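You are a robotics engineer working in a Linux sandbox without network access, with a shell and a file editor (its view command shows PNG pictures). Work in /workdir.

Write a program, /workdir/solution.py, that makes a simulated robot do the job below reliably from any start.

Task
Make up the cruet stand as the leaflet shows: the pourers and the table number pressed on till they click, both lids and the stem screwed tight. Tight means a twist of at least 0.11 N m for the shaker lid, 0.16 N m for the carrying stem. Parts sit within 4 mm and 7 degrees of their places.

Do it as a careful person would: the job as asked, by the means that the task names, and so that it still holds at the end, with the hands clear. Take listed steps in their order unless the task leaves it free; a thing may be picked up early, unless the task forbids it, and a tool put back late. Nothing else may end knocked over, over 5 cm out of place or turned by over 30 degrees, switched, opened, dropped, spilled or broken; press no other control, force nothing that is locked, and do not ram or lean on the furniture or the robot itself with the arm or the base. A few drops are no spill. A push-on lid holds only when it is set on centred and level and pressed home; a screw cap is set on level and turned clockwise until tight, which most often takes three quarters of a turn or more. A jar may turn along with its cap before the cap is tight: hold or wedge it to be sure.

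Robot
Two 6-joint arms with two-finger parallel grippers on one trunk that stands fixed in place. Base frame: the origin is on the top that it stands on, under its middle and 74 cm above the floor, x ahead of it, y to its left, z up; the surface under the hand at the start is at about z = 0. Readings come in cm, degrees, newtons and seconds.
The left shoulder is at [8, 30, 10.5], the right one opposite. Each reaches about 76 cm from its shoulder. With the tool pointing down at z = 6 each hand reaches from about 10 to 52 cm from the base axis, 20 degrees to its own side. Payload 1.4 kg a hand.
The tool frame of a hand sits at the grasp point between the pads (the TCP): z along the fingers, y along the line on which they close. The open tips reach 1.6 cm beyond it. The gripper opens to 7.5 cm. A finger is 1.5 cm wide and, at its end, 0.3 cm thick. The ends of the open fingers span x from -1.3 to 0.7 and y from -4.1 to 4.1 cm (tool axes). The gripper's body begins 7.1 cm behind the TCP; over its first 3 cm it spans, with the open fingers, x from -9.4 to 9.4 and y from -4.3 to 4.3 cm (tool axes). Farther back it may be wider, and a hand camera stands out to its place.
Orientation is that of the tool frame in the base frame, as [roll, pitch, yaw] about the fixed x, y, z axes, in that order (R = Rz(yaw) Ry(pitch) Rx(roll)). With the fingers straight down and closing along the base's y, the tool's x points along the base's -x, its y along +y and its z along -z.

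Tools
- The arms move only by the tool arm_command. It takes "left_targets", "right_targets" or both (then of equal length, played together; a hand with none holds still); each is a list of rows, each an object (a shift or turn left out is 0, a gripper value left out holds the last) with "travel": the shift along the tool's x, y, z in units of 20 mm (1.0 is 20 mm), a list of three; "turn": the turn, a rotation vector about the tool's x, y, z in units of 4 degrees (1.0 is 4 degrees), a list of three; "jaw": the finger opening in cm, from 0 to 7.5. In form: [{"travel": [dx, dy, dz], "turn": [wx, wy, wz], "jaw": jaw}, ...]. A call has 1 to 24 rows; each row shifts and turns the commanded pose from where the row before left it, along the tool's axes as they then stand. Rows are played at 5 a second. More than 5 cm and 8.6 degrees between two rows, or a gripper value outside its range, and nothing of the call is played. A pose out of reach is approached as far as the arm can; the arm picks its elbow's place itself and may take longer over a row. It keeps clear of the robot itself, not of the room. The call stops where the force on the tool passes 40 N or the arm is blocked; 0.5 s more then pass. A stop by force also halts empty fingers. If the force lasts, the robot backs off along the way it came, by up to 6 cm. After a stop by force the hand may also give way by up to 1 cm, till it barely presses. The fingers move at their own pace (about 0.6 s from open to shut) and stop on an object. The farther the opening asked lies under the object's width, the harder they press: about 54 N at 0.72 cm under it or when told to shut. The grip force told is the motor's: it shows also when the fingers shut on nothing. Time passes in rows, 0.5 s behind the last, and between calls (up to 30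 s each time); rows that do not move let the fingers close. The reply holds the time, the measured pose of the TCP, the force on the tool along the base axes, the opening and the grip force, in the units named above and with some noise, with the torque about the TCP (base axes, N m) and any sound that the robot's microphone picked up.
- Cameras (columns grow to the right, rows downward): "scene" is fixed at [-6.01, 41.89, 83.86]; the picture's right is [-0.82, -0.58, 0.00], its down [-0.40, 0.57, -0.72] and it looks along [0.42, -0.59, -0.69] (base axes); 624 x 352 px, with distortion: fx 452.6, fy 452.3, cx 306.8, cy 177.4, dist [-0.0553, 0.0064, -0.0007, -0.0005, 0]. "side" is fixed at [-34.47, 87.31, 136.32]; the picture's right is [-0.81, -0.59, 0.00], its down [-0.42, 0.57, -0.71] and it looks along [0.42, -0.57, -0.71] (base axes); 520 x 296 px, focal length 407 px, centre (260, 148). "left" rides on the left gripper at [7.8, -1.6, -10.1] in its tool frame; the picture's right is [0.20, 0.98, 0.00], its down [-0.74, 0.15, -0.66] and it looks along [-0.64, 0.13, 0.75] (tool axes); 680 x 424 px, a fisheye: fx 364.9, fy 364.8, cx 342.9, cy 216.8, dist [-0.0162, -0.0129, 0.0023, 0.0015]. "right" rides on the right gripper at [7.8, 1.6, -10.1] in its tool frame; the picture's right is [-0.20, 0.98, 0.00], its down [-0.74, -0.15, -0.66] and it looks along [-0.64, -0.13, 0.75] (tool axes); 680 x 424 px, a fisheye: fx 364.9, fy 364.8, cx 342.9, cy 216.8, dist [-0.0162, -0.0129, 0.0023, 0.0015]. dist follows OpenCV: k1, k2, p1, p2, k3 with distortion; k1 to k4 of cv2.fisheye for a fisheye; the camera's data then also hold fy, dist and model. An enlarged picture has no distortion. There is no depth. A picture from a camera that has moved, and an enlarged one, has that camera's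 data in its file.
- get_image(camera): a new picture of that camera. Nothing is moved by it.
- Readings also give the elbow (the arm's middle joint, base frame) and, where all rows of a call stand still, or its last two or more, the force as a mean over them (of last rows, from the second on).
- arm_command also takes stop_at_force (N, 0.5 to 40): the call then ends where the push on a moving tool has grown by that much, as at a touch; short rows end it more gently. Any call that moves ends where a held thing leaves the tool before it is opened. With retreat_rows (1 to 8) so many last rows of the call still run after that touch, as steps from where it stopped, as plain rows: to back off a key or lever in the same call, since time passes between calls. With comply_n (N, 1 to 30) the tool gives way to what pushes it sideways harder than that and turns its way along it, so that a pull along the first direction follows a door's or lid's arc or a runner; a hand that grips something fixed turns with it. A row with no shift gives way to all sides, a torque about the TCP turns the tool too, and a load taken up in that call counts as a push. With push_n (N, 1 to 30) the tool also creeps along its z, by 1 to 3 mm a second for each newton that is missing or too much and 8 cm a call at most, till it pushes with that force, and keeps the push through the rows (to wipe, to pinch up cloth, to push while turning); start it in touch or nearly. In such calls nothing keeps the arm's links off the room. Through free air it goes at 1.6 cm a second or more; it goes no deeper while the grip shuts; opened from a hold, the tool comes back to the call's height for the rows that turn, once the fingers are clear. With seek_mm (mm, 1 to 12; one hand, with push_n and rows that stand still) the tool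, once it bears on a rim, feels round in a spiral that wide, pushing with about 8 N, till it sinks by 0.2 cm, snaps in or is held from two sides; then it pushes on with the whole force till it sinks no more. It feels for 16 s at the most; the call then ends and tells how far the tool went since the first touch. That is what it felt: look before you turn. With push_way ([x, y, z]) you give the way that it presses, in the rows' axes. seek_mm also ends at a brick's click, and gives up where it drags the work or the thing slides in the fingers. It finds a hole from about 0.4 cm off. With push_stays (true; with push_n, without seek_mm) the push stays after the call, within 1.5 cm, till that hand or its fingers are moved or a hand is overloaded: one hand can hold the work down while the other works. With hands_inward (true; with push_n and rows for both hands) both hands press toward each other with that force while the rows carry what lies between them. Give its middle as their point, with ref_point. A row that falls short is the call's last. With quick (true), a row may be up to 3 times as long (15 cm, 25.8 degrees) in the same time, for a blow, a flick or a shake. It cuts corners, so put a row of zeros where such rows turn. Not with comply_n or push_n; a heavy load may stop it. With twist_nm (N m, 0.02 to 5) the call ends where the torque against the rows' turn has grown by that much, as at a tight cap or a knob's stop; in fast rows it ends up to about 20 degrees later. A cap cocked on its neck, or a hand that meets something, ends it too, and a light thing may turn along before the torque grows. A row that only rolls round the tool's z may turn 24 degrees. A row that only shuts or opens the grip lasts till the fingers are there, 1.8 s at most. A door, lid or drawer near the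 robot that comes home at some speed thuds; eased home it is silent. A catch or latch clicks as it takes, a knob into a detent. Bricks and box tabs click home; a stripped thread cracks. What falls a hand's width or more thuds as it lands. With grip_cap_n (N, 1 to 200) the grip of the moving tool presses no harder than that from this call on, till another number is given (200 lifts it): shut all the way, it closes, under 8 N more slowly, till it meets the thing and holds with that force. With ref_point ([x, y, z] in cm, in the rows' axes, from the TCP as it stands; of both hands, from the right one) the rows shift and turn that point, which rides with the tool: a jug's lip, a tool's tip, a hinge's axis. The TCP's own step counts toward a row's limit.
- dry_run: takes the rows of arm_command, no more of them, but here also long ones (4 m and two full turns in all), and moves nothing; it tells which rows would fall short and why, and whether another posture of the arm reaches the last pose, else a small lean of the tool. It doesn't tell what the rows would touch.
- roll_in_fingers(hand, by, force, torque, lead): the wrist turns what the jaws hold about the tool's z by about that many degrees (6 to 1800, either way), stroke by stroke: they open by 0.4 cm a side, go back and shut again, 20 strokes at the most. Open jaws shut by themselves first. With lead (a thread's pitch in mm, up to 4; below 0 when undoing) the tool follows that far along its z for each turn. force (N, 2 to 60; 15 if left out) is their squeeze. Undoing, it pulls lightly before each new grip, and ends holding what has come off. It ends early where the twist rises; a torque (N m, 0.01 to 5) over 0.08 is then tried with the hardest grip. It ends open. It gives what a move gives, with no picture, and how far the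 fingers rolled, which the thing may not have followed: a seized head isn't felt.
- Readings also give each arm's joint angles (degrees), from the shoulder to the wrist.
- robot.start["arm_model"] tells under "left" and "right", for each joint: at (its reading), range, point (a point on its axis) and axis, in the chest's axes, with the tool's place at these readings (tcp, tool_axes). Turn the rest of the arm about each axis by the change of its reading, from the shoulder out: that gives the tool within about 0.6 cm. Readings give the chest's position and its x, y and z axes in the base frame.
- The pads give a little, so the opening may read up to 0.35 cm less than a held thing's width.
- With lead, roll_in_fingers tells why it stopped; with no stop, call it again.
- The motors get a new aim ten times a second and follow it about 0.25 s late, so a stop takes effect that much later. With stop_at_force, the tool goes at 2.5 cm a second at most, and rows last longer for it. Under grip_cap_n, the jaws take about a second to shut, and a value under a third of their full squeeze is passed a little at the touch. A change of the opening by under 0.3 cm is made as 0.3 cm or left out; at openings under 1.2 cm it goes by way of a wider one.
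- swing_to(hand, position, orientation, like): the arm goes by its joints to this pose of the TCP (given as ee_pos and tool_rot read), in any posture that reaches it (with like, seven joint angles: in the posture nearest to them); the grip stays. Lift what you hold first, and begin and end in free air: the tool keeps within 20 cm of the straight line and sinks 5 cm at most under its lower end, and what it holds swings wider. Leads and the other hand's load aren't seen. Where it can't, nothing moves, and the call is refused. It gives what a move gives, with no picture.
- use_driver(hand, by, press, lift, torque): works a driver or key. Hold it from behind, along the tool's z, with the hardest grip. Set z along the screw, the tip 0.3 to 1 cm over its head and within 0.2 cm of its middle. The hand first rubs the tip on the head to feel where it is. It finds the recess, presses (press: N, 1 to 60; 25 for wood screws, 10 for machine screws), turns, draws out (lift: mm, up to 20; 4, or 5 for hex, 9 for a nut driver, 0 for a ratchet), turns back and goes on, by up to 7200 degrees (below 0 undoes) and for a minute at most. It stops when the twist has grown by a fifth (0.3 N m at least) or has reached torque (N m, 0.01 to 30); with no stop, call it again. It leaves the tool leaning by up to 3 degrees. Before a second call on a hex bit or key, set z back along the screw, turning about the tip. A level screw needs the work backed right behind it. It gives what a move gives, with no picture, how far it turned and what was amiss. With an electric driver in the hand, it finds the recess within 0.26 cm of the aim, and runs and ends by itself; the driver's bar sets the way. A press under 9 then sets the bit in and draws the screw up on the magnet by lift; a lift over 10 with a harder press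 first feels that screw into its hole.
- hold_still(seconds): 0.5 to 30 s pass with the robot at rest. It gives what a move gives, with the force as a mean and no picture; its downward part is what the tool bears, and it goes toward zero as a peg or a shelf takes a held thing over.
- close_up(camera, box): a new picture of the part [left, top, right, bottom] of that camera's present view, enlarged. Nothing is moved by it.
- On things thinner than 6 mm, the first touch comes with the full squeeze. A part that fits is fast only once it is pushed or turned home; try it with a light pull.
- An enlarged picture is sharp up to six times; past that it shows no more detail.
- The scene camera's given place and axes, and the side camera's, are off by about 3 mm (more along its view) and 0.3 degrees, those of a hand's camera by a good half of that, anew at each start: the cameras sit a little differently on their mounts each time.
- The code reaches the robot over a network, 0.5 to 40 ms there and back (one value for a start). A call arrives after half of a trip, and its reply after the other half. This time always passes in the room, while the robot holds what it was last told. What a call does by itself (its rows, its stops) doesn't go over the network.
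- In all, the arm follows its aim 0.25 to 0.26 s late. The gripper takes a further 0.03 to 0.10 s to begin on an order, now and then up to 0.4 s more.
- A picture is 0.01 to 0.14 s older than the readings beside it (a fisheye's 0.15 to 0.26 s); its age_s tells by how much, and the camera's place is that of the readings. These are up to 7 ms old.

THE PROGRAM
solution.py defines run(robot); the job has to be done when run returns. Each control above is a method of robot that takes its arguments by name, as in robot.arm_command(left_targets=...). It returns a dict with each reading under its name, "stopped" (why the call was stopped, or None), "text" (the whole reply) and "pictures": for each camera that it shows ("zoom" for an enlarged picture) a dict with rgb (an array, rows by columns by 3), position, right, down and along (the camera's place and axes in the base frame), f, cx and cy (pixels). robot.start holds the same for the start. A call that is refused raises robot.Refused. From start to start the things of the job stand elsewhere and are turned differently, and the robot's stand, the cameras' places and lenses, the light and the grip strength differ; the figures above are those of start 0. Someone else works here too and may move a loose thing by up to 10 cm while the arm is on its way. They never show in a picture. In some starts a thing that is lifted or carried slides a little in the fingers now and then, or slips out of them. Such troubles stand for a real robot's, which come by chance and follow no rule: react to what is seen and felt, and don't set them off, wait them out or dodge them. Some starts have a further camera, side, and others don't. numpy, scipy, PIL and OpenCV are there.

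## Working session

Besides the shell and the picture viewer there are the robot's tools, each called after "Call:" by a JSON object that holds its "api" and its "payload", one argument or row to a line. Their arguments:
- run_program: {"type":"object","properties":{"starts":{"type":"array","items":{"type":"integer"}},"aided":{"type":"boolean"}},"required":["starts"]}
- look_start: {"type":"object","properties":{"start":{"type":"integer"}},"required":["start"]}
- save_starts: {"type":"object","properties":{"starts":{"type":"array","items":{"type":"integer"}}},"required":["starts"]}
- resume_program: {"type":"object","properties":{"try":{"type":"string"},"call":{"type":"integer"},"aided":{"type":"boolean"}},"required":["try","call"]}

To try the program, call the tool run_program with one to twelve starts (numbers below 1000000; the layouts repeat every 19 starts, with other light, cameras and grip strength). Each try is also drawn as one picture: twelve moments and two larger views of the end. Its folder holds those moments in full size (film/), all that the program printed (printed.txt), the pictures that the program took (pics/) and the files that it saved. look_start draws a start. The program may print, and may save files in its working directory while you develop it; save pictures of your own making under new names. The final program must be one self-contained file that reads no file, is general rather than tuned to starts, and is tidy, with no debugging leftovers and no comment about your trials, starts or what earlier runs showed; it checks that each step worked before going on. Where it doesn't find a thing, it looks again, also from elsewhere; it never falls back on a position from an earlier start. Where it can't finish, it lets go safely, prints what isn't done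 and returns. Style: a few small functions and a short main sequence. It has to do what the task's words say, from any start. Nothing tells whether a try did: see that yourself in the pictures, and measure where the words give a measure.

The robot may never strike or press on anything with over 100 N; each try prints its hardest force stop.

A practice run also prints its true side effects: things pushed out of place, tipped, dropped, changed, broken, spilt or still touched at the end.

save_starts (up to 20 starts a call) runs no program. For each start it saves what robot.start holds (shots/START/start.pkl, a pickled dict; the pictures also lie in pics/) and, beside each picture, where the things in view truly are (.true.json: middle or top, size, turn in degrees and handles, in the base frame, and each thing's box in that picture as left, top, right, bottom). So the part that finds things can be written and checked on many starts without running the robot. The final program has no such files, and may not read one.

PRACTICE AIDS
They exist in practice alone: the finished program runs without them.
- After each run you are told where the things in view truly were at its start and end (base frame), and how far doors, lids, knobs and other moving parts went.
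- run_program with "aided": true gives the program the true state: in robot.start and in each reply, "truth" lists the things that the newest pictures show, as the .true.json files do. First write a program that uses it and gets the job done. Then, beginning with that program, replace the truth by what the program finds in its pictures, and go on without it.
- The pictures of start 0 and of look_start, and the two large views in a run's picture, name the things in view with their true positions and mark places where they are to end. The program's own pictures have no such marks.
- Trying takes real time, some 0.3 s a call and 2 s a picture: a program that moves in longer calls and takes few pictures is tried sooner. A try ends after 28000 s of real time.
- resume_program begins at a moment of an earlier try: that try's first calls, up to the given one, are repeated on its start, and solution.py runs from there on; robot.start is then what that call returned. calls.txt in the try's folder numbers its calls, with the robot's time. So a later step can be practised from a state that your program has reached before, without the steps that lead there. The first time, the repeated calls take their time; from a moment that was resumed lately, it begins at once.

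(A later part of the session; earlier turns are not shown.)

```bash
cd /workdir; cat src/m5_plan.py src/m6_find.py
```

```text
# ---------------------------------------------------------------- planning

def gaps(arm, q, jaw, things, theirs=None, graded=False):
    """The room left, at each row of joint angles, to the table, each thing, another arm's balls and the arm itself.
    Graded, it is counted in units of the error to be expected, which grows away from the fingertips."""
    balls = arm.balls(q, jaw)
    points, radii = balls[..., :3].reshape(-1, 3), balls[..., 3].ravel()
    tip = forward(arm.base, q[0])[-1] @ shift(z=1.6)
    scale = np.minimum(.2 + .06 * length(balls[0, :, :3] - tip[:3, 3]), 1.4) if graded else 1
    found = [np.where(radii < 4.4, points[:, 2], 99)]
    found += [thing.distance(points) for thing in things if thing is not arm.held]
    if theirs is not None:
        theirs, apart = np.r_[theirs[::2], theirs[theirs[:, 3] > 1.9]], np.full(len(points), 99.0)
        near = cdist(points, theirs[::5, :3]).min(1) < 20
        apart[near] = (cdist(points[near], theirs[:, :3]) - theirs[:, 3]).min(1)
        found.append(.7 * apart + .3 * radii)
    found = ((np.array(found) - radii).reshape(len(found), len(q), -1) / scale).min(2).T
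    lens, links = balls[:, 2 * len(FINGER_BALLS), None], balls[:, -sum(map(len, LINK_BALLS.values())):-len(LINK_BALLS[3])]
    return np.c_[found, (length(links[..., :3] - lens[..., :3]) - links[..., 3] - lens[..., 3]).min(1)]


def effort(arm, poses, jaw, things, theirs=None):
    """The cost of each run of tool poses (the last axis of runs but two): infinite if it collides or is out of reach."""
    q = inverse(arm.base, poses)
    spare = joint_room(q).min(-1)
    cost, able = np.full(spare.shape, np.inf), (spare > 4) & (np.abs(np.diff(q, axis=-2)).max((-1, -2), initial=0) < 60)
    if able.any():
        free = gaps(arm, q[able].reshape(-1, 6), jaw, things, theirs, True).reshape(able.sum(), q.shape[-2], -1).min(1)
        tight = 3 * np.exp(-free.clip(-1)) + 25 * (.4 - free).clip(0)
        cost[able] = np.where(free.min(1) > -.4, tight.sum(1) + 2 * np.exp(-spare[able] / 8), np.inf)
    return cost


def route(room, arm, goal):
    """Corners of a free joint path to a pose, found in a random road map. What is held upright stays so."""
    rng = np.random.default_rng(0)
    nodes = ends = np.array([arm.q, inverse(arm.base, goal)])
    clearance = partial(gaps, arm, jaw=arm.jaw, things=room.things, theirs=room.other(arm).bulk())
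    at_ends, tools = clearance(ends), forward(arm.base, ends)[-1]
    upright = arm.held and (tilt(tools @ arm.held.local) < 15).all()

    def allowed(q):
        T = forward(arm.base, q)[-1]
        gone = cdist(T[:, :3, 3], tools[:, :3, 3]) + cdist(q, ends) / 8
        need = np.minimum(at_ends - .25 + .12 * gone[..., None], margin).min(1)
        fine = (clearance(q) > need).all(1) & (joint_room(q) > min(3, joint_room(ends).min() - .1))
        return fine & (tilt(T @ arm.held.local) < slant) if upright else fine

    if at_ends[1, -2] < 1:
        return None
    for scatter, margin, slant in (.6, 2.5, 16), (1, 2.5, 16), (1.5, 2, 20), (1, 1.4, 28), (2.2, 1.4, 28):
        blend = ends[0] + np.clip(rng.uniform(-.5, 1.5, (150, 1)), 0, 1) * (ends[1] - ends[0])
        T = forward(arm.base, blend)[-1]
        T[:, :3, :3] = spin(Z, rng.normal(0, 15 * scatter, 150))[:, :3, :3] @ T[:, :3, :3]
        T[:, :3, 3] += scatter * rng.normal([-2, 0, 8], [4, 4, 4], (150, 3))
        fresh = np.r_[inverse(arm.base, T), blend + scatter * rng.normal([0, -8, 0, -5, 0, 0], 10, (150, 6))]
        nodes = np.r_[nodes, rng.permutation(fresh[allowed(fresh)])[:50]]
        if path := shortest(nodes, lambda a, b: allowed(np.linspace(a, b, int(length(b - a) / 2.5) + 3)).all()):
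            return nodes[path]


def shortest(nodes, passable):
    """The way from the first node to the second. Its legs are tested only as they come into question."""
    weighed = nodes * [1, 1, 1, .7, .5, .4]
    cost, tested = cdist(weighed, weighed) + 6, set()
    for _ in range(2 * len(nodes) + 150):
        before, path = dijkstra(cost, indices=1, return_predecessors=True)[1], [0]
        if before[0] < 0:
            return None
        while path[-1] != 1:
            path.append(before[path[-1]])
        for a, b in sorted(set(zip(path, path[1:])) - tested, key=min):
            if not passable(nodes[a], nodes[b]):
                cost[a, b] = cost[b, a] = np.inf
                break
            tested.add((a, b))
        else:
            return path[1:]


def travel(room, arm, goal, short=0, may_ask=True):
    """Go to a pose, or stop so many cm short of it. The other arm is drawn back if it is in the way."""
    if length(change(arm.T, goal)) < .3:
        return
    corners = route(room, arm, goal)
    if corners is None and may_ask and not room.other(arm).shut:
        travel(room, room.other(arm), room.other(arm).home, may_ask=False)
        corners = route(room, arm, goal)
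    if corners is None:
        raise Trouble(f'no free way for the {arm.name} arm')
    if short:
        legs = np.linspace([arm.q, *corners[:-1]], corners, 30, axis=1)
        far = np.argwhere(length(forward(arm.base, legs)[-1][..., :3, 3] - goal[:3, 3]) > short)
        corners = [*corners[:far[-1, 0]], legs[tuple(far[-1])]] if len(far) else []
    if len(corners):
        arm.follow(corners, pace=2 if arm.held else 3.5)


def grasps(part, leans, T=np.eye(4)):
    """Tool poses in a part's frame, by lean and yaw. If it lies at pose T, one yaw closes the fingers level."""
    height, depth, _, yaws = part.shape.grip
    yaws = yaws + heading(T[2]) * (len(yaws) > 2)
    return shift(z=height) @ leaning(yaws, np.reshape(leans, (-1, 1))) @ shift(-.15, 0, -depth)


def opening(part):
    return part.shape.grip.width + 1.7


def way_in(tool):
    """The direction in which a hand comes to a grasp."""
    return unit(tool[..., :3, 2] - .5 * Z)


def coming(tool, steps=(0, 1.5, 3, 5)):
    """The tool's poses on its way to a grasp."""
    return frame(np.eye(3), -way_in(tool)[..., None, :] * np.reshape(steps, (-1, 1))) @ tool[..., None, :, :]


def rising(tool, steps=(0, 2, 4.5)):
    return shift(z=np.array(steps)) @ tool[..., None, :, :]


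def viewpoint(room, arm, target, busy):
    """A pose from which an arm's camera sees a point well, across the other arm's line of sight and out of the way
    of the poses at which that arm is busy."""
    yaw, lean, far = np.array(list(itertools.product(range(-150, 151, 15), (5, 20, 35), (26, 34, 42)))).T
    tools = leaning(yaw, lean)
    eyes = tools @ arm.mount
    tools[:, :3, 3] = target - far[:, None] * (eyes[:, :3, :3] @ unit(np.array([0, -.22, 1]))) - eyes[:, :3, 3]
    tools = np.r_[[arm.T], tools]
    cost = effort(arm, tools[:, None], 7.5, room.things, room.other(arm).bulk())
    tools, cost = tools[cost < np.inf], cost[cost < np.inf]
    if not len(tools):
        return arm.T
    q, eyes, other = inverse(arm.base, tools), tools @ arm.mount, room.other(arm)
    sight = unit(target - eyes[:, :3, 3])
    lines = (target - sight[:, None] * np.linspace(3.5, 22, 14)[:, None]).reshape(-1, 3)
    clear = np.min([thing.distance(lines) for thing in room.things], 0).reshape(len(q), -1).min(1)
    aside = length(np.einsum('ijk,ij->ik', eyes[:, :3, :3], sight) - unit(np.array([0, -.22, 1])))
    cost += length(target - eyes[:, :3, 3]) / 25 + 60 * aside ** 4 + 3 * np.exp(-clear) + .6 * (length(q - arm.q) > 1)
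    cost += 4 * np.exp(-gaps(arm, q, 7.5, room.things).min(1) / 2.5)
    mine, theirs = arm.balls(q, 7.5)[:, ::3], other.balls(inverse(other.base, np.array([*busy, other.T])), other.jaw)
    some, hand = theirs[:, ::3].reshape(-1, 4), theirs[0]
    apart = (cdist(mine[..., :3].reshape(-1, 3), some[:, :3]) - some[:, 3]).min(1).reshape(len(q), -1)
    clear = (cdist(lines, hand[:, :3]) - hand[:, 3]).min(1).reshape(len(q), -1).min(1)
    along = sight @ unit(target - (busy[0] @ other.mount)[:3, 3])
    cost += 20 * np.exp(-(apart - mine[..., 3]).min(1) / 3) + 2 * np.exp(-clear.clip(0)) + 3 * along ** 2
    return tools[cost.argmin()]


Seat = namedtuple('Seat', 'on local depth press twist', defaults=(0, 0, 0))
Holds = namedtuple('Holds', 'cost tools q sweeps')
Plan = namedtuple('Plan', 'cost arm lean pick place sweep seat')
LEANS = np.arange(-150, 151, 5)


def seat_pose(seat, height=0.0):
    return shift(z=height) @ seat.on.T @ seat.local


def score(candidate):
    return candidate[0]


def working(arm, tools, seat, jaw, things, theirs):
    """For tool poses by lean and yaw, the cost of pressing or screwing from each, and the stroke to screw with."""
    cost = effort(arm, tools[..., None, :, :], jaw, things, theirs)
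    q = inverse(arm.base, tools[cost < np.inf])
    if len(q):
        offset = seat.press * arm.pressing(q, seat_pose(seat)[:3, 3])
        able = (joint_room(q + offset) > 2) & (gaps(arm, q + offset, jaw, [])[:, -1] > 1.5)
        cost[cost < np.inf] += np.where(able, (length(offset) / 14) ** 2, np.inf)
    counts = np.arange(11 if seat.twist else 1)[:, None, None]
    runs = np.cumsum([np.roll(cost, n, 1) for n in counts.flat], 0) / (counts + 1) + bool(seat.twist) * 20 / (counts + .01)
    return runs.min(0), 15 * runs.argmin(0)


def holds(room, things, part, seat, wanted=True, theirs=None):
    """By arm, lean and yaw, the ways of taking or leaving a part at a seat among these things."""
    T, ghost, jaw, found = seat_pose(seat), copy(part), opening(part), []
    ghost.parent, ghost.local = None, T
    tools, others = T @ grasps(part, LEANS, T), [thing for thing in things if thing.name != part.name]
    for arm, leans in zip(room.arms, np.broadcast_to(wanted, (2, len(LEANS)))):
        fair = leans[:, None] & (np.abs(tools[..., 2, 1]) < .55) & (tools[..., 2, 2] < .4)
        cost, (work, sweeps) = np.full(fair.shape, np.inf), (0, 0 * fair)
        cost[fair] = effort(arm, coming(tools[fair]), jaw, others + [ghost], theirs) + effort(arm, rising(tools[fair]), jaw, others)
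        if seat.press:
            work, sweeps = working(arm, tools, seat, jaw, others, theirs)
        found.append([cost + work, tools, inverse(arm.base, tools), sweeps])
    return Holds(*map(np.array, zip(*found)))


def carry(room, first, second, seat):
    """The best plan that joins the holds at two seats."""
    a, k, i, j = np.nonzero((first.cost[..., None] + second.cost[..., None, :]) < np.inf)
    swing = (first.q[a, k, i] - second.q[a, k, j]) / [150, 150, 150, 150, 90, 110]
    cost = first.cost[a, k, i] + second.cost[a, k, j] + np.sum(swing ** 2 + swing ** 4, 1) + np.abs(np.abs(LEANS[k]) - 20) / 60
    if not len(cost):
        return Plan(np.inf, *[None] * 6)
    a, k, i, j = [index[cost.argmin()] for index in (a, k, i, j)]
    return Plan(cost.min(), room.arms[a], LEANS[k], first.tools[a, k, i], second.tools[a, k, j], second.sweeps[a, k, j], seat)


def rests(room, part):
    """Seats on the bare table between the arms. What comes in a socket is too slim to stand there."""
    places = np.array(list(itertools.product(range(20, 45, 4), range(-30, 31, 4), [.2])))
    places = places[np.min([thing.distance(places) for thing in room.things if thing is not part], 0) > 3.9]
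    for place, lean in itertools.product(places[::len(places) // 14 + 1], list(part.shape.tilts)[bool(part.shape.socket):]):
        for yaw in range(0, 360 if lean % 180 else 180 if part.shape.turns else 1, 30):
            yield Seat(room.table, shift(*place[:2]) @ spin(Z, yaw) @ resting(part.shape, lean)[0])


def plan_move(room, part, seat, later=()):
    """How to take a part to its seat, or first to a rest where it can be gripped anew.
    If the part's turn has not come yet, later are the things as they will stand by then."""
    here = Seat(room.table, part.T)
    now, then, end = [holds(room, things or room.things, part, place) for things, place in (((), here), (later, here), (later, seat))]
    best = carry(room, then, end, seat)
    if best.cost > (12 if tilt(part.T) > 45 else 45):
        choices = [(seat._replace(press=0, twist=0), then, later or room.things)]
        for rest, start, things in choices + [(rest, now, [*room.things, *later]) for rest in rests(room, part)]:
            there = holds(room, things, part, rest, np.minimum(start.cost, end.cost).min(2) < np.inf)
            plan = carry(room, start, there, rest)
            best = min(best, plan._replace(cost=plan.cost + carry(room, there, end, seat).cost), key=score)
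    if best.cost == np.inf:
        raise Trouble(f'no way to take the {part.name}')
    return best


def plan_pair(room, part, seat):
    """Plans for one hand to hold a loose body still and for the other to screw a part on to it."""
    here, steep = Seat(room.table, seat.on.T), np.abs(np.abs(LEANS) - 50) < 22
    below, pairs = holds(room, room.things, seat.on, here, steep), []
    for a, helper in enumerate(room.arms):
        for k, j in zip(*np.unravel_index(np.argsort(below.cost[a], None)[:40], below.cost[a].shape)):
            if below.cost[a, k, j] < np.inf:
                theirs = helper.balls(below.q[a, k, j], seat.on.shape.grip.width)
                above = holds(room, room.things, part, seat, np.outer([a, 1 - a], steep) > 0, theirs)
                brace = Plan(below.cost[a, k, j], helper, LEANS[k], *[below.tools[a, k, j]] * 2, 0, here)
                i = np.unravel_index(above.cost.argmin(), above.cost.shape)
                plan = Plan(above.cost[i], room.other(helper), LEANS[i[1]], above.tools[i], above.tools[i], above.sweeps[i], seat)
                pairs.append((brace.cost + plan.cost, brace, plan))
    return pairs
# ---------------------------------------------------------------- finding things

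AREA = np.array([[12, -72], [70, 48]])
View = namedtuple('View', 'picture back hands balls')


def keep(room, camera, picture):
    """A picture with where it was taken from and where the robot was in it."""
    room.look(camera, picture=picture)
    bodies, placed, others, balls = room.stage(camera, picture)
    fingers = [pair for body, pair in zip(bodies, placed) if body not in room.things]
    return View(picture, inv(room.view(camera, picture)), fingers + others, balls)


def overview(room, centre, asides=(0, -28, 28)):
    """Enlarged views from the fixed camera, along the table."""
    pictures = [room.snap(room.scene, centre + aside * Y, 24) for aside in asides]
    return [keep(room, room.scene, picture) for picture in pictures if picture]


def tour(room, centre, asides):
    """Views from both hands, turned outwards from a point by these angles. A hand that holds something stays put."""
    views = []
    for arm in room.arms:
        for aside in asides[:1] if arm.held else asides:
            if not arm.held:
                travel(room, arm, arm.lookout(heading(centre - arm.base) + aside * arm.side))
            views.append(keep(room, arm.camera, room.snap(arm.camera)))
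    return views


def resting(shape, lean):
    """A thing at rest with that tilt, on the floor and centred over the origin, and its radius there."""
    corners = apply(spin(Y, lean), shape.mesh.quads[:, 0])
    size = np.ptp(corners, axis=0) * [.5, .5, 0]
    return shift(*-corners.min(0) - size) @ spin(Y, lean), length(size)


def floor(room, places):
    """The places, raised on to whatever level floor is there."""
    places = np.c_[places[:, :2], np.zeros(len(places))]
    for height in .4, .9:
        for thing in room.things:
            if not thing.shape.grip:
                places[thing.distance(places * [1, 1, 0] + (height - .1) * Z) < 0, 2] = height
    return places


def match(scenes, mesh, poses, gap, exact=False):
    """How well a mesh shows, where nothing known explains or hides it, at each of some poses that are much alike."""
    total, weight, count = np.zeros(len(poses)), .5, 80 if exact else 24
    for (picture, back, *_), (depth, colour) in scenes:
        placed = back @ poses
        T = placed[len(poses) // 2]
        if not np.any((placed[:, 2, 3] > 5) & picture.inside(picture.project(placed[:, :3, 3]), -40)):
            continue
        points, _, normals, colours, weights = picture.outline(mesh, T, exact and picture.render([(mesh, T)]))
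        if weights.sum() < 4:
            continue
        some = np.searchsorted(np.cumsum(weights), (np.arange(count) + .5) / count * weights.sum())
        Q = points[some] @ np.swapaxes(placed[:, :3, :3], 1, 2) + placed[:, None, :3, 3]
        uv, normals, colours = picture.project(Q), normals[some], colours[some]
        pixels = max(gap * picture.focal[0] / length(T[:3, 3]), 1.5)
        inner, outer = picture.pixel(uv - pixels * normals), picture.pixel(uv + pixels * normals)
        shown = picture.inside(uv, 3) & (np.minimum(depth[inner], depth[outer]) > length(Q) - 1.5)
        fresh = (colour[inner] != colours) & ((colour[inner] == colour[outer]) | BACKDROPS[colour[inner]] & BACKDROPS[colour[outer]])
        votes = picture.contrast(uv, normals, colours, pixels)
        votes -= .5 * np.abs(picture.contrast(uv, normals[:, ::-1] * [1, -1], colours, pixels))
        share = min(weights.sum() / 40, 1) ** .5 * shown.mean(1)
        total += share * np.mean(shown * fresh * votes, 1)
        weight += share
    return total / weight


def scan(room, scenes, shape, lean, centre, half, least_turn):
    """The best score and pose, on a square grid, of a thing that rests with that tilt."""
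    best = [(-1, shift(*centre))]
    rest, radius = resting(shape, lean)
    step, turns = .45 + radius / 20, 360 if 45 < lean < 135 else shape.turns
    side = np.arange(-half, half + step / 2, step)
    places = floor(room, centre + np.array(list(itertools.product(side, side)))) * [1, 1, bool(shape.grip)]
    free = cdist(places, [arm.base for arm in room.arms]).min(1) < 62 + radius / 2
    for thing in room.things:
        free &= thing.distance(places + (.6 + rest[2, 3]) * Z) > .3
    for yaw in np.arange(0, turns or 1, max(np.degrees(1.5 * step / radius), least_turn)) - turns / 2 if free.any() else ():
        poses = frame(np.eye(3), places[free]) @ spin(Z, yaw) @ rest
        scores = match(scenes, shape.mesh, poses, .7 * step)
        best.append((scores.max(), poses[scores.argmax()]))
    return max(best, key=score)


def middle(shape, T):
    corners = shape.mesh.quads[:, 0]
    return apply(T, (corners.min(0) + corners.max(0)) / 2)


def polish(scenes, shape, T):
    """The best score and pose close to a pose."""
    rng, radius = np.random.default_rng(0), resting(shape, 0)[1]
    step, loose = .45 + radius / 20, lying(T)
    turn = np.degrees(step / max(radius, 3)) * (loose or shape.turns > 0)
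    mesh = merge(shape.mesh, shape.socket.mesh) if shape.socket and not loose else shape.mesh
    for scale in .7, .4, .2:
        steps = rng.normal(size=(121, 6)) * [6 * loose, 6 * loose, turn, step, step, .3 * loose] * scale
        steps[60] = 0
        centre = shift(*middle(shape, T))
        poses = nudge(centre, steps) @ inv(centre) @ T
        scores = match(scenes, mesh, poses, .2 + .5 * step * scale, True)
        T = poses[scores.argmax()]
    return scores.max(), T


def spot(room, views, shape, area):
    """How well, and at which pose, a thing shows best in the views."""
    scenes = [(view, view.picture.render([(thing.shape.mesh, view.back @ thing.T) for thing in room.things] + view.hands,
                                         view.balls)) for view in views]
    half, guesses = 5 if shape.grip else 8, []
    tiles = list(itertools.product(*map(np.arange, area[0] + half, area[1] + half / 2, [2 * half] * 2)))
    for lean, weight in shape.tilts.items():
        rough = sorted([scan(room, scenes, shape, lean, centre, half, 60 if shape.grip else 0) for centre in tiles], key=score)
        finer = sorted([scan(room, scenes, shape, lean, middle(shape, T)[:2], 1.5, 0) for _, T in rough[-6:]], key=score)
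        guesses += [(weight * quality, T) for quality, T in (polish(scenes, shape, T) for _, T in finer[-4:])]
    DBG.best = sorted(guesses, key=score)[::-1]  # dbg
    return max(guesses, key=score)


def locate(room, thing, views, area=AREA, enough=.22):
    """Put a thing where it shows best, if it shows well enough anywhere."""
    DBG.save(room, thing, views, area)  # dbg
    quality, T = spot(room, views, thing.shape, area)
    DBG.located(thing, quality, T)  # dbg
    if quality > enough:
        thing.put(room.table, T, *((7, .5) if lying(T) else ((.7, .7, 2 * bool(thing.shape.turns)), (.5, .5, .1))))
        room.things.append(thing)
    return quality > enough


def around(centre, reach):
    return np.clip(centre[:2] + [[-reach], [reach]], *AREA)


def survey(room):
    """Find all things; gives them by name."""
    things = {name: Body(room.table, np.eye(4), np.zeros(6), shape, name) for name, shape in KINDS.items()}
    stand, centre = things['stand'], np.r_[AREA.mean(0), 0]
    views = overview(room, centre)
    for arm in room.arms:
        travel(room, arm, arm.lookout(arm.q[0]))
    for asides in (90,), (10,), (50,):
        if locate(room, stand, views):
            break
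        views = tour(room, centre, asides)[:0] + overview(room, centre)
    else:
        raise Trouble('the stand was not found')
    views = []
    for asides in (0, 42), (-8, 22, 60):
        views += tour(room, stand.T[:3, 3], asides) + overview(room, stand.T[:3, 3])
        for thing in things.values():
            if thing not in room.things:
                locate(room, thing, views, around(stand.T[:3, 3] + 25 * X, 12) if thing.shape is LEAFLET else AREA)
        if lacking := [name for name, thing in things.items() if thing.shape.grip and thing not in room.things]:
            continue
        for thing in things.values():
            if thing.shape.socket and not lying(thing.T):
                room.things.append(Body(thing, np.eye(4), np.zeros(6), thing.shape.socket, 'socket'))
        return things
    raise Trouble('not found: ' + ', '.join(lacking))


def find_again(room, thing):
    """Look for a thing anew: from where the hands are, then from elsewhere and farther afield."""
    last = middle(thing.shape, thing.T)
    free_sockets(room, thing)
    riders = [other for other in room.things if thing in other.chain()]
    room.things[:] = [other for other in room.things if other not in riders]
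    try:
        views = [keep(room, arm.camera, room.snap(arm.camera)) for arm in room.arms]
        for asides, reach, enough in ((), 10, .42), ((0, 25), 15, .32), ((-15, 45), 99, .22):
            views += tour(room, last, asides) + overview(room, last, [0] if reach < 99 else [-28, 28])
            if locate(room, thing, views, around(last, reach), enough):
                break
    finally:
        room.things[:0] = [other for other in riders if other not in room.things]
        for other in riders:
            other.misses = 0


def free_sockets(room, part):
    for thing in room.things:
        if thing.parent is part and thing.name == 'socket':
            thing.attach(room.table)
```

```bash
cd /workdir; cat src/m7_hands.py src/m8_task.py src/x_resume.py
```

```text
# ---------------------------------------------------------------- picking and placing

def nearest(part, T, local, like):
    """Of the tool poses that hold a part at pose T, however it is turned about its axis, the one most like another."""
    tools = T @ spin(Z, [0, 180] if part.shape.turns else np.arange(360)) @ local
    return tools[np.sum(tools[:, :3, :3] * like[:3, :3], (1, 2)).argmax()]


def grasp_on(part, plan, like):
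    return nearest(part, part.T, grasps(part, plan.lean)[0, 0], like)


def seated(part, seat, slack=1):
    off = inv(seat_pose(seat)) @ part.T
    return length(off[:3, 3]) < .4 * slack and tilt(off) < 6 * slack


def watch(room, arm, at):
    """Look at a point with the working hand, the other hand and the fixed camera. Gives each body's best share."""
    looks = [room.look(arm.camera), room.look(room.other(arm).camera, at), room.look(room.scene, at)]
    return {body: max(look.get(body, 0) for look in looks) for look in looks for body in look}


def confirm(room, arm, thing, at=None):
    """Make sure that a thing is still about where it was, or as it was in the fingers."""
    for doubt, enough in (.2, .4), (1, .25):
        if thing is arm.held:
            thing.loosen(8 * doubt, .8 * doubt)
        else:
            thing.loosen((doubt, doubt, 4 * doubt * bool(thing.shape.turns or lying(thing.T))), (doubt, doubt, .1 * doubt))
        share = watch(room, arm, middle(thing.shape, thing.T) if at is None else at).get(thing, 0)
        DBG.log('  confirm', thing.name, '%.2f' % share, DBG.err(thing))  # dbg
        if share > enough:
            return
    if thing is not arm.held:
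        raise Missing(thing)


def close_on(room, plan, part, like):
    """Bring the open hand round a part, looking on the way, and shut it."""
    arm = plan.arm
    travel(room, arm, coming(grasp_on(part, plan, like), [5])[0])
    room.look(arm.camera)
    for _ in range(3):
        tool = grasp_on(part, plan, like)
        arm.settle(coming(tool, [3])[0], way_in(tool))
        if room.look(arm.camera).get(part, 1) < .2:
            confirm(room, arm, part)
        miss = change(arm.T, coming(grasp_on(part, plan, like), [3])[0])
        DBG.log('  hover', part.name, DBG.err(part), 'miss', miss, 'sd', np.sqrt(np.diag(part.doubt(arm))))  # dbg
        if length(miss[3:]) < .25:
            break
    shut(arm, part, grasp_on(part, plan, like))


def shut(arm, part, tool):
    arm.line(tool)
    arm.grip(0)
    DBG.log('  gripped', part.name, arm.jaw, arm.reply[arm.name + '_grasp_force'], DBG.err(part))  # dbg
    if abs(arm.jaw - part.shape.grip.width + .15) > .45:
        let_go(arm, part)
        raise Missing(part)


def lift(room, arm, part):
    free_sockets(room, part)
    part.attach(arm)
    arm.held = part
    part.loosen(2, .15)
    part.constrain(arm, lambda T: np.r_[apply(T, part.shape.grip.height * Z)[1], T[1, 2]], (.04, .015))
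    arm.drift(3)
    arm.line(shift(z=3.5) @ arm.T)
    room.look(arm.camera)


def inspect(room, part):
    """Go near a part that has toppled and see just how it lies."""
    cost, tools, *_ = holds(room, room.things, part, Seat(room.table, part.T))
    k = np.unravel_index(cost.argmin(), cost.shape)
    if cost[k] < np.inf:
        room.arms[k[0]].grip(7.5)
        travel(room, room.arms[k[0]], coming(tools[k], [5])[0], short=4)
    find_again(room, part)
    confirm(room, room.arms[k[0]], part)


def fetch(room, plan, part):
    """Take hold of a part, and lift it unless it already is where it is to be fastened."""
    arm, planned = plan.arm, part.T
    there = plan.seat.press and seated(part, plan.seat, 2.5)
    like = plan.place if there else plan.pick
    DBG.log('PLAN', part.name, '%.1f' % plan.cost, plan.arm.name, plan.lean, plan.sweep, plan.seat.on.name, *plan.seat.local[:3, 2:].T)  # dbg
    arm.grip(opening(part))
    travel(room, arm, coming(like, [5])[0], short=6)
    confirm(room, arm, part)
    if length(part.T[:3, 3] - planned[:3, 3]) > 1.5:
        raise Trouble(f'the {part.name} has moved')
    close_on(room, plan, part, like)
    if not there:
        lift(room, arm, part)


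def align(room, plan, part):
    """Hold a part just over its seat, watched by the other hand."""
    arm, helper, seat = plan.arm, room.other(plan.arm), plan.seat

    def aim(height):
        return nearest(part, seat_pose(seat, seat.depth + height), inv(part.local), plan.place)

    travel(room, arm, aim(2.5), short=5)
    if seat.on is room.table:
        return travel(room, arm, aim(1))
    mouth = seat_pose(seat, seat.depth)
    busy = [aim(1), *turned(aim(0), mouth, np.linspace(0, plan.sweep, 4))]
    travel(room, helper, viewpoint(room, helper, mouth[:3, 3] + Z, busy), may_ask=False)
    room.look(helper.camera)
    confirm(room, arm, seat.on, mouth[:3, 3])
    travel(room, arm, aim(2.5))
    confirm(room, arm, part, mouth[:3, 3] + 2 * Z)
    for _ in range(4):
        arm.settle(aim(.7), -Z)
        watch(room, arm, seat_pose(seat, seat.depth + 1)[:3, 3])
        off = inv(seat_pose(seat, seat.depth)) @ part.T
        DBG.log('  align', part.name, DBG.err(part), '|', DBG.err(seat.on), 'off', off[:3, 3], 'tilt %.1f' % tilt(off), 'sd', np.sqrt(np.diag(part.doubt(seat.on))))  # dbg
        if length(off[:2, 3]) < .08 and tilt(off) < 1.5 and length(change(arm.T, aim(.7))[:3]) < 2.5:
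            break


def turned(tool, axis, angle):
    """A tool's pose after a clockwise turn about the plumb line through a pose."""
    return shift(*axis[:3, 3]) @ spin(Z, -angle) @ shift(*-axis[:3, 3]) @ tool


def set_down(arm, part, seat):
    """Lower a part into its seat till it bears."""
    def height():
        return part.T[2, 3] - seat_pose(seat)[2, 3]

    arm.heard = ''
    arm.line(shift(z=-height()) @ arm.T, pace=.3, press=0)
    arm.line(arm.T, pivot=part.T, press=4)
    DBG.log('  down', part.name, '%.2f' % height(), DBG.err(part), arm.reply[arm.name + '_force'])  # dbg
    if seat.depth and height() > seat.depth - .4:
        arm.line(arm.T, press=0)
        arm.line(shift(z=2) @ arm.T)
        raise Trouble(f'the {part.name} did not go into its place')
    arm.held = None
    part.attach(seat.on)
    part.loosen((1.5, 1.5, 0), .15)


def let_go(arm, part):
    arm.line(arm.T, press=0)
    arm.grip(opening(part))
    arm.line(coming(arm.T, [5])[0], pace=1)


# ---------------------------------------------------------------- fastening

def click(plan, part):
    """Press a part on, harder and harder, till it is heard to click."""
    arm = plan.arm
    for force in range(8, plan.seat.press + 1, 4):
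        if 'snap' not in arm.heard:
            arm.line(arm.T, pivot=part.T, press=force)
            DBG.show('pushed %d' % force, arm, part, plan.seat.on)  # dbg
    if 'snap' not in arm.heard:
        raise Trouble(f'the {part.name} did not click')


def screw(room, plan, part):
    """Turn a part clockwise, stroke by stroke, till it twice stops the hand with the seat's twist."""
    arm, seat, stops = plan.arm, plan.seat, 0
    for _ in range(2500 // plan.sweep):
        start = arm.T
        arm.line(start, pivot=part.T, press=seat.press)
        stopped = arm.line(turned(arm.T, part.T, 30 if stops else plan.sweep), turn=2 if stops else 6.6, pivot=part.T,
                           press=seat.press, twist_nm=seat.twist)
        DBG.show('turned %s' % stopped, arm, part, seat.on)  # dbg
        stops = stops + 1 if stopped and stopped != 'out of reach' else 0
        if stops == 2:
            return
        arm.line(arm.T, press=0)
        arm.grip(part.shape.grip.width + 1.2)
        arm.line(turned(arm.T, part.T, heading((start @ inv(arm.T))[:3, 0]) * -1), turn=7.5, pivot=part.T)
        part.loosen(0, (0, 0, .05))
        room.look(arm.camera)
        shut(arm, part, grasp_on(part, plan, plan.place))
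    raise Trouble(f'the {part.name} did not get tight')
# ---------------------------------------------------------------- the job

def steps(things):
    """The parts and their seats, in the leaflet's order."""
    stand, stem = things['stand'], things['stem']

    def in_ring(colour):
        return Seat(stand, shift(*RINGS[colour][:2], .9), 1.6)

    yield stem, Seat(stand, shift(*STUD, 1.45), 1.15, press=12, twist=.3)
    yield things['oil cruet'], in_ring('yellow')
    yield things['vinegar cruet'], in_ring('red')
    for pourer, below in ('first pourer', 'oil cruet'), ('second pourer', 'vinegar cruet'):
        yield things[pourer], Seat(things[below], shift(z=9.15), 1.45, press=24)
    yield things['salt shaker'], in_ring('white')
    yield things['pepper shaker'], in_ring('black')
    for lid, below in ('first lid', 'salt shaker'), ('second lid', 'pepper shaker'):
        yield things[lid], Seat(things[below], shift(z=4.95), 1.1, press=20, twist=.2)
    yield things['toothpick holder'], in_ring('green')
    yield things['table number'], Seat(stem, shift(z=13.1) @ spin(Z, -heading((inv(stand.T) @ stem.T)[:3, 0])), 1.2, press=24)


def attempt(room, plan, part):
    """Bring a part that is in the fingers to its seat, fasten it, let go and look at it."""
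    arm, seat = plan.arm, plan.seat
    if arm.held:
        align(room, plan, part)
        set_down(arm, part, seat)
    try:
        if seat.twist:
            screw(room, plan, part)
        elif seat.press:
            click(plan, part)
    finally:
        if arm.jaw < part.shape.grip.width + .5:
            let_go(arm, part)
    part.loosen((1, 1, 0), .15)
    watch(room, arm, middle(part.shape, part.T))
    DBG.show('done', arm, part, seat.on)  # dbg


def mount(room, part, seat, later=()):
    """Get a part fast on its seat, trying again after whatever goes wrong.
    If its turn only comes later, it is at most moved to a handier place."""
    plan, reason = None, 'it does not stay in its place'
    for _ in range(8):
        try:
            for thing in room.things:
                if thing.misses > 1 and (thing.shape.grip or thing.shape is STAND) and thing.parent not in room.arms:
                    find_again(room, thing)
                    break
            if not (plan and plan.arm.held):
                if tilt(part.T) > 45:
                    inspect(room, part)
                plan = plan_move(room, part, seat, later)
                if later and plan.seat.on is not room.table:
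                    return
                fetch(room, plan, part)
            attempt(room, plan, part)
            if plan.seat.press:
                return
            confirm(room, plan.arm, part)
            if later or plan.seat is seat and seated(part, seat):
                return
        except Trouble as trouble:
            reason = trouble
            DBG.log('TROUBLE', trouble)  # dbg
    if plan and plan.arm.held:
        attempt(room, plan._replace(place=plan.pick, seat=Seat(room.table, plan.pick @ part.local)), part)
    if not later:
        raise Trouble(f'{part.name}: {reason}')


def lay_out(room, things):
    """While the stand is bare, move the parts that lie where they could hardly be taken later."""
    future = {name: copy(thing) for name, thing in things.items()}
    for part, seat in steps(future):
        if tilt(part.T) > 45:
            mount(room, things[part.name], seat, list(future.values()))
        part.parent, part.local = seat.on, seat.local


def run(robot):
    robot = DBG.wrap(robot)  # dbg
    room = Room(robot)
    things = survey(room)
    lay_out(room, things)
    for part, seat in steps(things):
        mount(room, part, seat)
    for arm in room.arms:
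        travel(room, arm, arm.home)


def revive(robot, back=()):
    """Dev only: rebuild the room from the truth."""
    for hand in back:
        robot.arm_command(**{hand + '_targets': [dict(travel=[0, 0, -.6])] * 5 + [{}]})
    start = dict(robot.hold_still(seconds=.5)); start['pictures'] = {}
    robot = DBG.wrap(robot)
    for c in 'scene', 'left', 'right':
        start['pictures'][c] = robot.get_image(camera=c)['pictures'][c]
    start['arm_model'] = {h: {'point': [[6, y, 0]]} for h, y in (('left', 30), ('right', -30))}
    start['chest position'] = [0, 0, 10.5]
    type(robot).start = start
    room = Room(robot)
    for arm in room.arms:
        arm.line(shift(z=max(0, 22 - arm.T[2, 3])) @ arm.T, pace=1.5)
    for arm in room.arms:
        travel(room, arm, arm.lookout(heading(np.array([38, -12, 0]) - arm.base) + 20 * arm.side))
    for c in 'scene', 'left', 'right':
        robot.get_image(camera=c)
    things, used = {}, []
    for name, shape in KINDS.items():
        if name == 'leaflet':
            T = things['stand'].T @ pose(29 * Y, (17, 0, 0)); doubt = spread(1, (1, 2, .3))
        else:
            key = next(k for k in DBG.NAMES if k in name.split(' '))
            c = sorted([t for t in DBG.truth if t['name'] == DBG.NAMES[key] and 'size' in t and not any(t is u for u in used)], key=lambda t: (-t['centre'][2] // 3, -t['centre'][1]))
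            if not c:
                DBG.log('no truth for', name); continue
            t = c[0]; used.append(t)
            T = shift(*t['centre']) @ spin(Z, t['yaw'] + (90 if t['tilt'] < 45 else -90)) @ spin(Y, t['tilt'] * (t['tilt'] > 45)) @ shift(z=-t['size'][2] / 2)
            doubt = spread((.3, .3, 1), (.1, .1, .05)) if t['tilt'] < 45 else spread(5, .2)
        things[name] = Body(room.table, T, doubt, shape, name); room.things.append(things[name])
    for part, seat in steps(things):
        if seated(part, seat, 3):
            part.attach(seat.on)
        elif part.shape.socket and not lying(part.T):
            room.things.append(Body(part, np.eye(4), np.zeros(6), part.shape.socket, 'socket'))
    for k in range(2):
        for arm in room.arms:
            travel(room, arm, arm.lookout(heading(things['stand'].T[:3, 3] - arm.base) + 15 * k * arm.side)); room.look(arm.camera)
        room.look(room.scene, things['stand'].T[:3, 3], 20)
    DBG.log('revived', [(n, DBG.err(t), t.parent.name) for n, t in things.items() if n != 'leaflet'][:3])
    return room, things
```

View /workdir/start0/pics/000_scene.png

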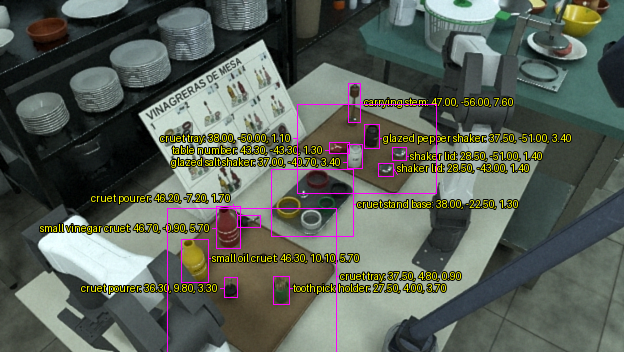

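```bash
cd /workdir; ls runs; ls dev tmp | head -80; cat src/x1.py; cat dev/ed.py; cat tmp/f.py; cat tmp/pv.py; cat tmp/t.py; cat dev/mock.py
```

```text
002_start1
003_start0
004_start6
004_start8
005_start11
005_start12
005_start6
006_start6
007_start6
008_start6
009_start6
010_start6
011_start6
012_start6
013_start4
013_start6
013_start8
014_start19
014_start22
014_start29
014_start31
014_start33
014_start34
014_start36
014_start37
015_start38
015_start40
015_start41
015_start52
016_start40
017_start52
dev:
e1.py
e2.py
e3.py
e4.py
ed.py
err.pkl
exp_common.py
fit.py
geo.py
geofit.py
kin0.py
lib.py
mesh.py
mock.py
shapefit.py
shapes0.py
src_v1
src_v2
t.py
t2.py

tmp:
a.png
a.txt
b.txt
c.py
d.py
d001.pkl
d002.pkl
d003.pkl
d004.pkl
f.py
g.py
log.txt
m.png
o1.txt
o19_0.png
o19_1.png
o19_2.png
o19_3.png
o19_4.png
o19_5.png
o19_6.png
o22_0.png
o22_1.png
o22_2.png
o22_3.png
o22_4.png
o22_5.png
o22_6.png
o29_0.png
o29_1.png
o29_2.png
o29_3.png
o29_4.png
o29_5.png
o29_6.png
o31_0.png
o31_1.png
o31_2.png
o31_3.png
o31_4.png
o31_5.png
o31_6.png
o33_0.png
o33_1.png
o33_2.png
o33_3.png
o33_4.png
o33_5.png
o33_6.png
o34_0.png
o34_1.png
o34_2.png
o34_3.png
o34_4.png
o34_5.png
o34_6.png


def run(robot):
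    room, things = revive(robot, ['right'])
    part, below = things['first lid'], things['salt shaker']
    seat = Seat(below, shift(z=4.95), 1.1, press=34, twist=.2)
    plan = plan_move(room, part, seat); arm = plan.arm
    DBG.log('PLAN', plan.cost, arm.name, plan.lean, plan.sweep, part.parent.name)
    arm.grip(opening(part))
    close_on(room, plan, part, plan.place)
    for press in 8, 8, 8, 8, 14, 20, 20, 26, 26, 30, 30, 34, 34:
        start = arm.T
        arm.line(start, pivot=part.T, press=press)
        DBG.show('pressed %d' % press, arm, part, below)
        ms = []
        for k in range(3):
            stopped = arm.line(turned(arm.T, part.T, plan.sweep / 3), turn=5, pivot=part.T, press=press)
            ms.append(arm.reply[arm.name + '_moment'][2])
        DBG.show('turned %s %s' % (ms, stopped), arm, part, below)
        arm.line(arm.T, press=0)
        arm.grip(part.shape.grip.width + 1.2)
        arm.line(turned(arm.T, part.T, heading((start @ inv(arm.T))[:3, 0]) * -1), turn=7.5, pivot=part.T)
        DBG.log('  ## back', arm.reply[arm.name + '_moment'][2])
        below.loosen(0, (.1, .1, 0)); part.loosen(0, (0, 0, .05))
        room.look(arm.camera)
        shut(arm, part, grasp_on(part, plan, plan.place))
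    let_go(arm, part)
def sub(f,*pairs):
    s=open('/workdir/src/'+f).read()
    for a,b in zip(pairs[::2],pairs[1::2]):
        assert s.count(a)==1,(f,a,s.count(a)); s=s.replace(a,b)
    open('/workdir/src/'+f,'w').write(s)
def func(f,name,new):
    """replace a top-level function"""
    import re
    s=open('/workdir/src/'+f).read()
    m=re.search(r'^def %s\(.*?(?=^\S|\Z)'%name,s,re.S|re.M); m=re.search(r'^def %s\(.*?\n(?=\n\n\S|\n*\Z)'%name,s,re.S|re.M); assert m,name
    open('/workdir/src/'+f,'w').write(s[:m.start()]+new.strip('\n')+'\n'+s[m.end():] if new else s[:m.start()]+s[m.end():].lstrip('\n'))
import os,sys,pickle,time
for m in('m1_geo','dbg','m2_shapes','m3_see','m4_world','m5_plan','m6_find'): exec(open(f'/workdir/src/{m}.py').read())
DBG.keep=False; DBG.log=lambda *a:print(*a[1:]) if a[0]=='located' else None
class R: pass
def load(s):
    out=pickle.load(open(f'/workdir/runs/014_start{s}/survey.pkl','rb')); r=R(); r.start=out[0]
    import glob,json; tr={}
    for f in sorted(glob.glob(f'/workdir/shots/{s%19}/pics/*.true.json')):
        for t in json.load(open(f))['things']:
            if 'size' in t: tr[(t['name'],tuple(t['centre']))]=t
    DBG.truth=list(tr.values()); return Room(r),out
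def goto(room,d,zoom=False):
    for a,l in zip(room.arms,d['lags']):
        T=Picture(d['pictures'][a.name]).given@inv(a.mount)
        a.sense({a.name+'_tool_rot':Rotation.from_matrix(T[:3,:3]).as_euler('xyz',degrees=True),a.name+'_ee_pos':T[:3,3],a.name+'_grip_width':7.5}); a.lag=l
    pics=[(c,Picture(d['pictures'][c.name])) for c in [room.scene]+[a.camera for a in room.arms]]
    zs=[]
    for k,v in d['pictures'].items():
        if k.startswith('zoom'): p=Picture.__new__(Picture); p.__dict__.update(v); p.rgb=p.rgb.astype(np.float32); zs.append((room.scene,p))
    return zs if zoom else pics
if __name__=='__main__':
  for s in map(int,sys.argv[1:]):
    print('==',s);t0=time.time()
    room,out=load(s); things={name: Body(room.table, np.eye(4), np.zeros(6), shape, name) for name, shape in KINDS.items()}
    stand=things['stand']; locate(room,stand,[keep(room,*x) for x in goto(room,out[4],True)])
    views=[keep(room,*x) for x in goto(room,out[4],True)]
    for stop,k in ((2,2),(3,1),(1,1),(1,2)): views.append(keep(room,*goto(room,out[stop])[k]))
    for thing in list(things.values())[1:]: locate(room, thing, views, around(stand.T[:3, 3] + 25 * X, 12) if thing.shape is LEAFLET else AREA)
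    print('%ds'%(time.time()-t0))
    for i,v in enumerate(views):
        p=v.picture; placed=[(b.shape.mesh,v.back@b.T) for b in room.things]; Rn=p.render(placed+v.hands,v.balls)
        im=(255*(p.rgb[:,:,::-1]/255)**.7).astype(np.uint8).copy()
        for bd,(m,T) in zip(room.things,placed):
            for x in p.outline(m,T,Rn)[1]: cv2.circle(im,tuple(np.rint(x*16).astype(int).tolist()),11,(255,255,0),-1,cv2.LINE_AA,4)
        cv2.imwrite('o%d_%d.png'%(s,i),im)
import pickle,sys,cv2,numpy as np
run=sys.argv[1]; ims=[]
for k in sys.argv[2:]:
    d=pickle.load(open(f'/workdir/runs/{run}/p{int(k):03d}.pkl','rb'))[0]
    im=(255*(d['rgb'][:,:,::-1]/255)**.8).astype(np.uint8); s=min(520/im.shape[1],330/im.shape[0]); im=cv2.resize(im,None,fx=s,fy=s,interpolation=cv2.INTER_AREA)
    c=np.zeros((330,520,3),np.uint8); c[:im.shape[0],:im.shape[1]]=im; cv2.putText(c,k+' %dx%d'%d['rgb'].shape[1::-1],(3,14),0,.5,(0,255,255)); ims.append(c)
while len(ims)%3: ims.append(0*c)
cv2.imwrite('/workdir/tmp/a.png',np.vstack([np.hstack(ims[i:i+3]) for i in range(0,len(ims),3)]))
import sys
exec(open('../solution.py').read()); exec(open('../dev/mock.py').read())
Room.snap=lambda *a,**k:None
confirm=find_again=lambda *a:None
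_s=shut
def shut(arm,part,tool): m.width=part.shape.grip.width; _s(arm,part,tool)
_l=Arm.line
Arm.line=lambda s,*a,**k:_l(s,*a,**{**k,**({'press':0} if 'press' in k else {})})
_r=route
def route(room,arm,goal):
    t=time.time(); p=_r(room,arm,goal)
    if p is None or time.time()-t>8: print('[route',arm.name,p if p is None else len(p),'%.0fs]'%(time.time()-t),end=' ')
    if p is None and time.time()-t>3:
        ends=np.array([arm.q,inverse(arm.base,goal)]); g=gaps(arm,ends,arm.jaw,room.things,room.other(arm)); names=['tab']+[t.name for t in room.things if t is not arm.held]+['other','self']
        print(ends.round(),[[(n,round(x,1)) for n,x in zip(names,r.tolist()) if x<2.5] for r in g],arm.held and tilt(forward(arm.base,ends)[-1]@arm.held.local))
        for x in np.linspace(*ends,12): print(x.round(),[(n,round(v,1)) for n,v in zip(names,gaps(arm,x[None],arm.jaw,room.things,room.other(arm))[0].tolist()) if v<2.5],forward(arm.base,x)[-1][:3,3].round())
        raise SystemExit
    return p
def log(*a):
    if a[0]=='PLAN': print(a[1][:6],a[2],a[3][0]+str(a[4]),a[5] or '','' if a[6] else a[8][:2].round(),end='; ',flush=True)
    if a[0]=='TROUBLE': print('TROUBLE',a[1],end='; ')
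DBG.log=log
for n in sys.argv[1:]:
    n,axis=map(int,(n+':0').split(':')[:2])
    def survey(room):
        P=true_things(room,axis)
        for arm in room.arms: travel(room,arm,arm.lookout(arm.q[0]))
        return P
    print('\n==',n,axis,end=' '); t=time.time(); m=Mock(n)
    try: run(m)
    except Trouble as e: print('FAILED',e)
    print('%ds rows %d'%(time.time()-t,m.rows))
# ideal robot for planner tests: exec after solution code
class Mock:
    class Refused(Exception): pass
    def __init__(s,n):
        s.start=pickle.load(open(f'/workdir/shots/{n}/start.pkl','rb')); s.T={h:read_pose(s.start,h) for h in('left','right')}; s.jaw=dict(left=7.5,right=7.5); s.width=0; s.rows=0; s.tw=0
        import glob,json; out={}
        for f in sorted(glob.glob(f'/workdir/shots/{n}/pics/*.true.json')):
            for t in json.load(open(f))['things']: out[(t['name'],tuple(t['centre']))]=t
        s.start['truth']=list(out.values())
    def arm_command(s,**kw):
        r={'stopped':None,'text':'','heard':'snap'}
        if 'twist_nm' in kw:
            s.tw+=1
            if s.tw%3!=1: r['stopped']='twist'
        for h in s.T:
            for row in kw.get(h+'_targets',[]):
                tr,tu=np.array(row.get('travel',[0,0,0]))*2,np.array(row.get('turn',[0,0,0]))*4; assert length(tr)<5 and length(tu)<8.6,(tr,tu); s.rows+=1
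                s.T[h]=s.T[h]@pose(tu,tr); s.jaw[h]=row.get('jaw',s.jaw[h]) or s.width
            r.update({h+'_ee_pos':s.T[h][:3,3],h+'_tool_rot':Rotation.from_matrix(s.T[h][:3,:3]).as_euler('xyz',degrees=True),h+'_grip_width':s.jaw[h],h+'_grasp_force':0,h+'_force':[0,0,0],h+'_moment':[0,0,0]})
        return r
def true_things(room,axis=0):
    tr=[t for t in DBG.truth if 'size' in t]; P={}; used=[]
    for name,shape in KINDS.items():
        if shape is LEAFLET: T=P['stand'].T@pose(29*Y,(17,0,0))
        else:
            key=next(k for k in DBG.NAMES if k in name.split()); t=next(t for t in tr if t['name']==DBG.NAMES[key] and not any(length(np.subtract(t['centre'],u))<.5 for u in used)); used.append(t['centre'])
            T=shift(*t['centre'])@spin(Z,(t['yaw']+90 if t['tilt']<9 else t['yaw']-90 if shape is NUMBER else axis))@spin(Y,t['tilt'])@shift(z=-t['size'][2]/2)
        P[name]=Body(room.table,T,spread(0,.3),shape,name); room.things.append(P[name])
    for thing in P.values():
        if thing.shape.socket and tilt(thing.T)<45: room.things.append(Body(thing,np.eye(4),np.zeros(6),thing.shape.socket,'socket'))
    return P
```

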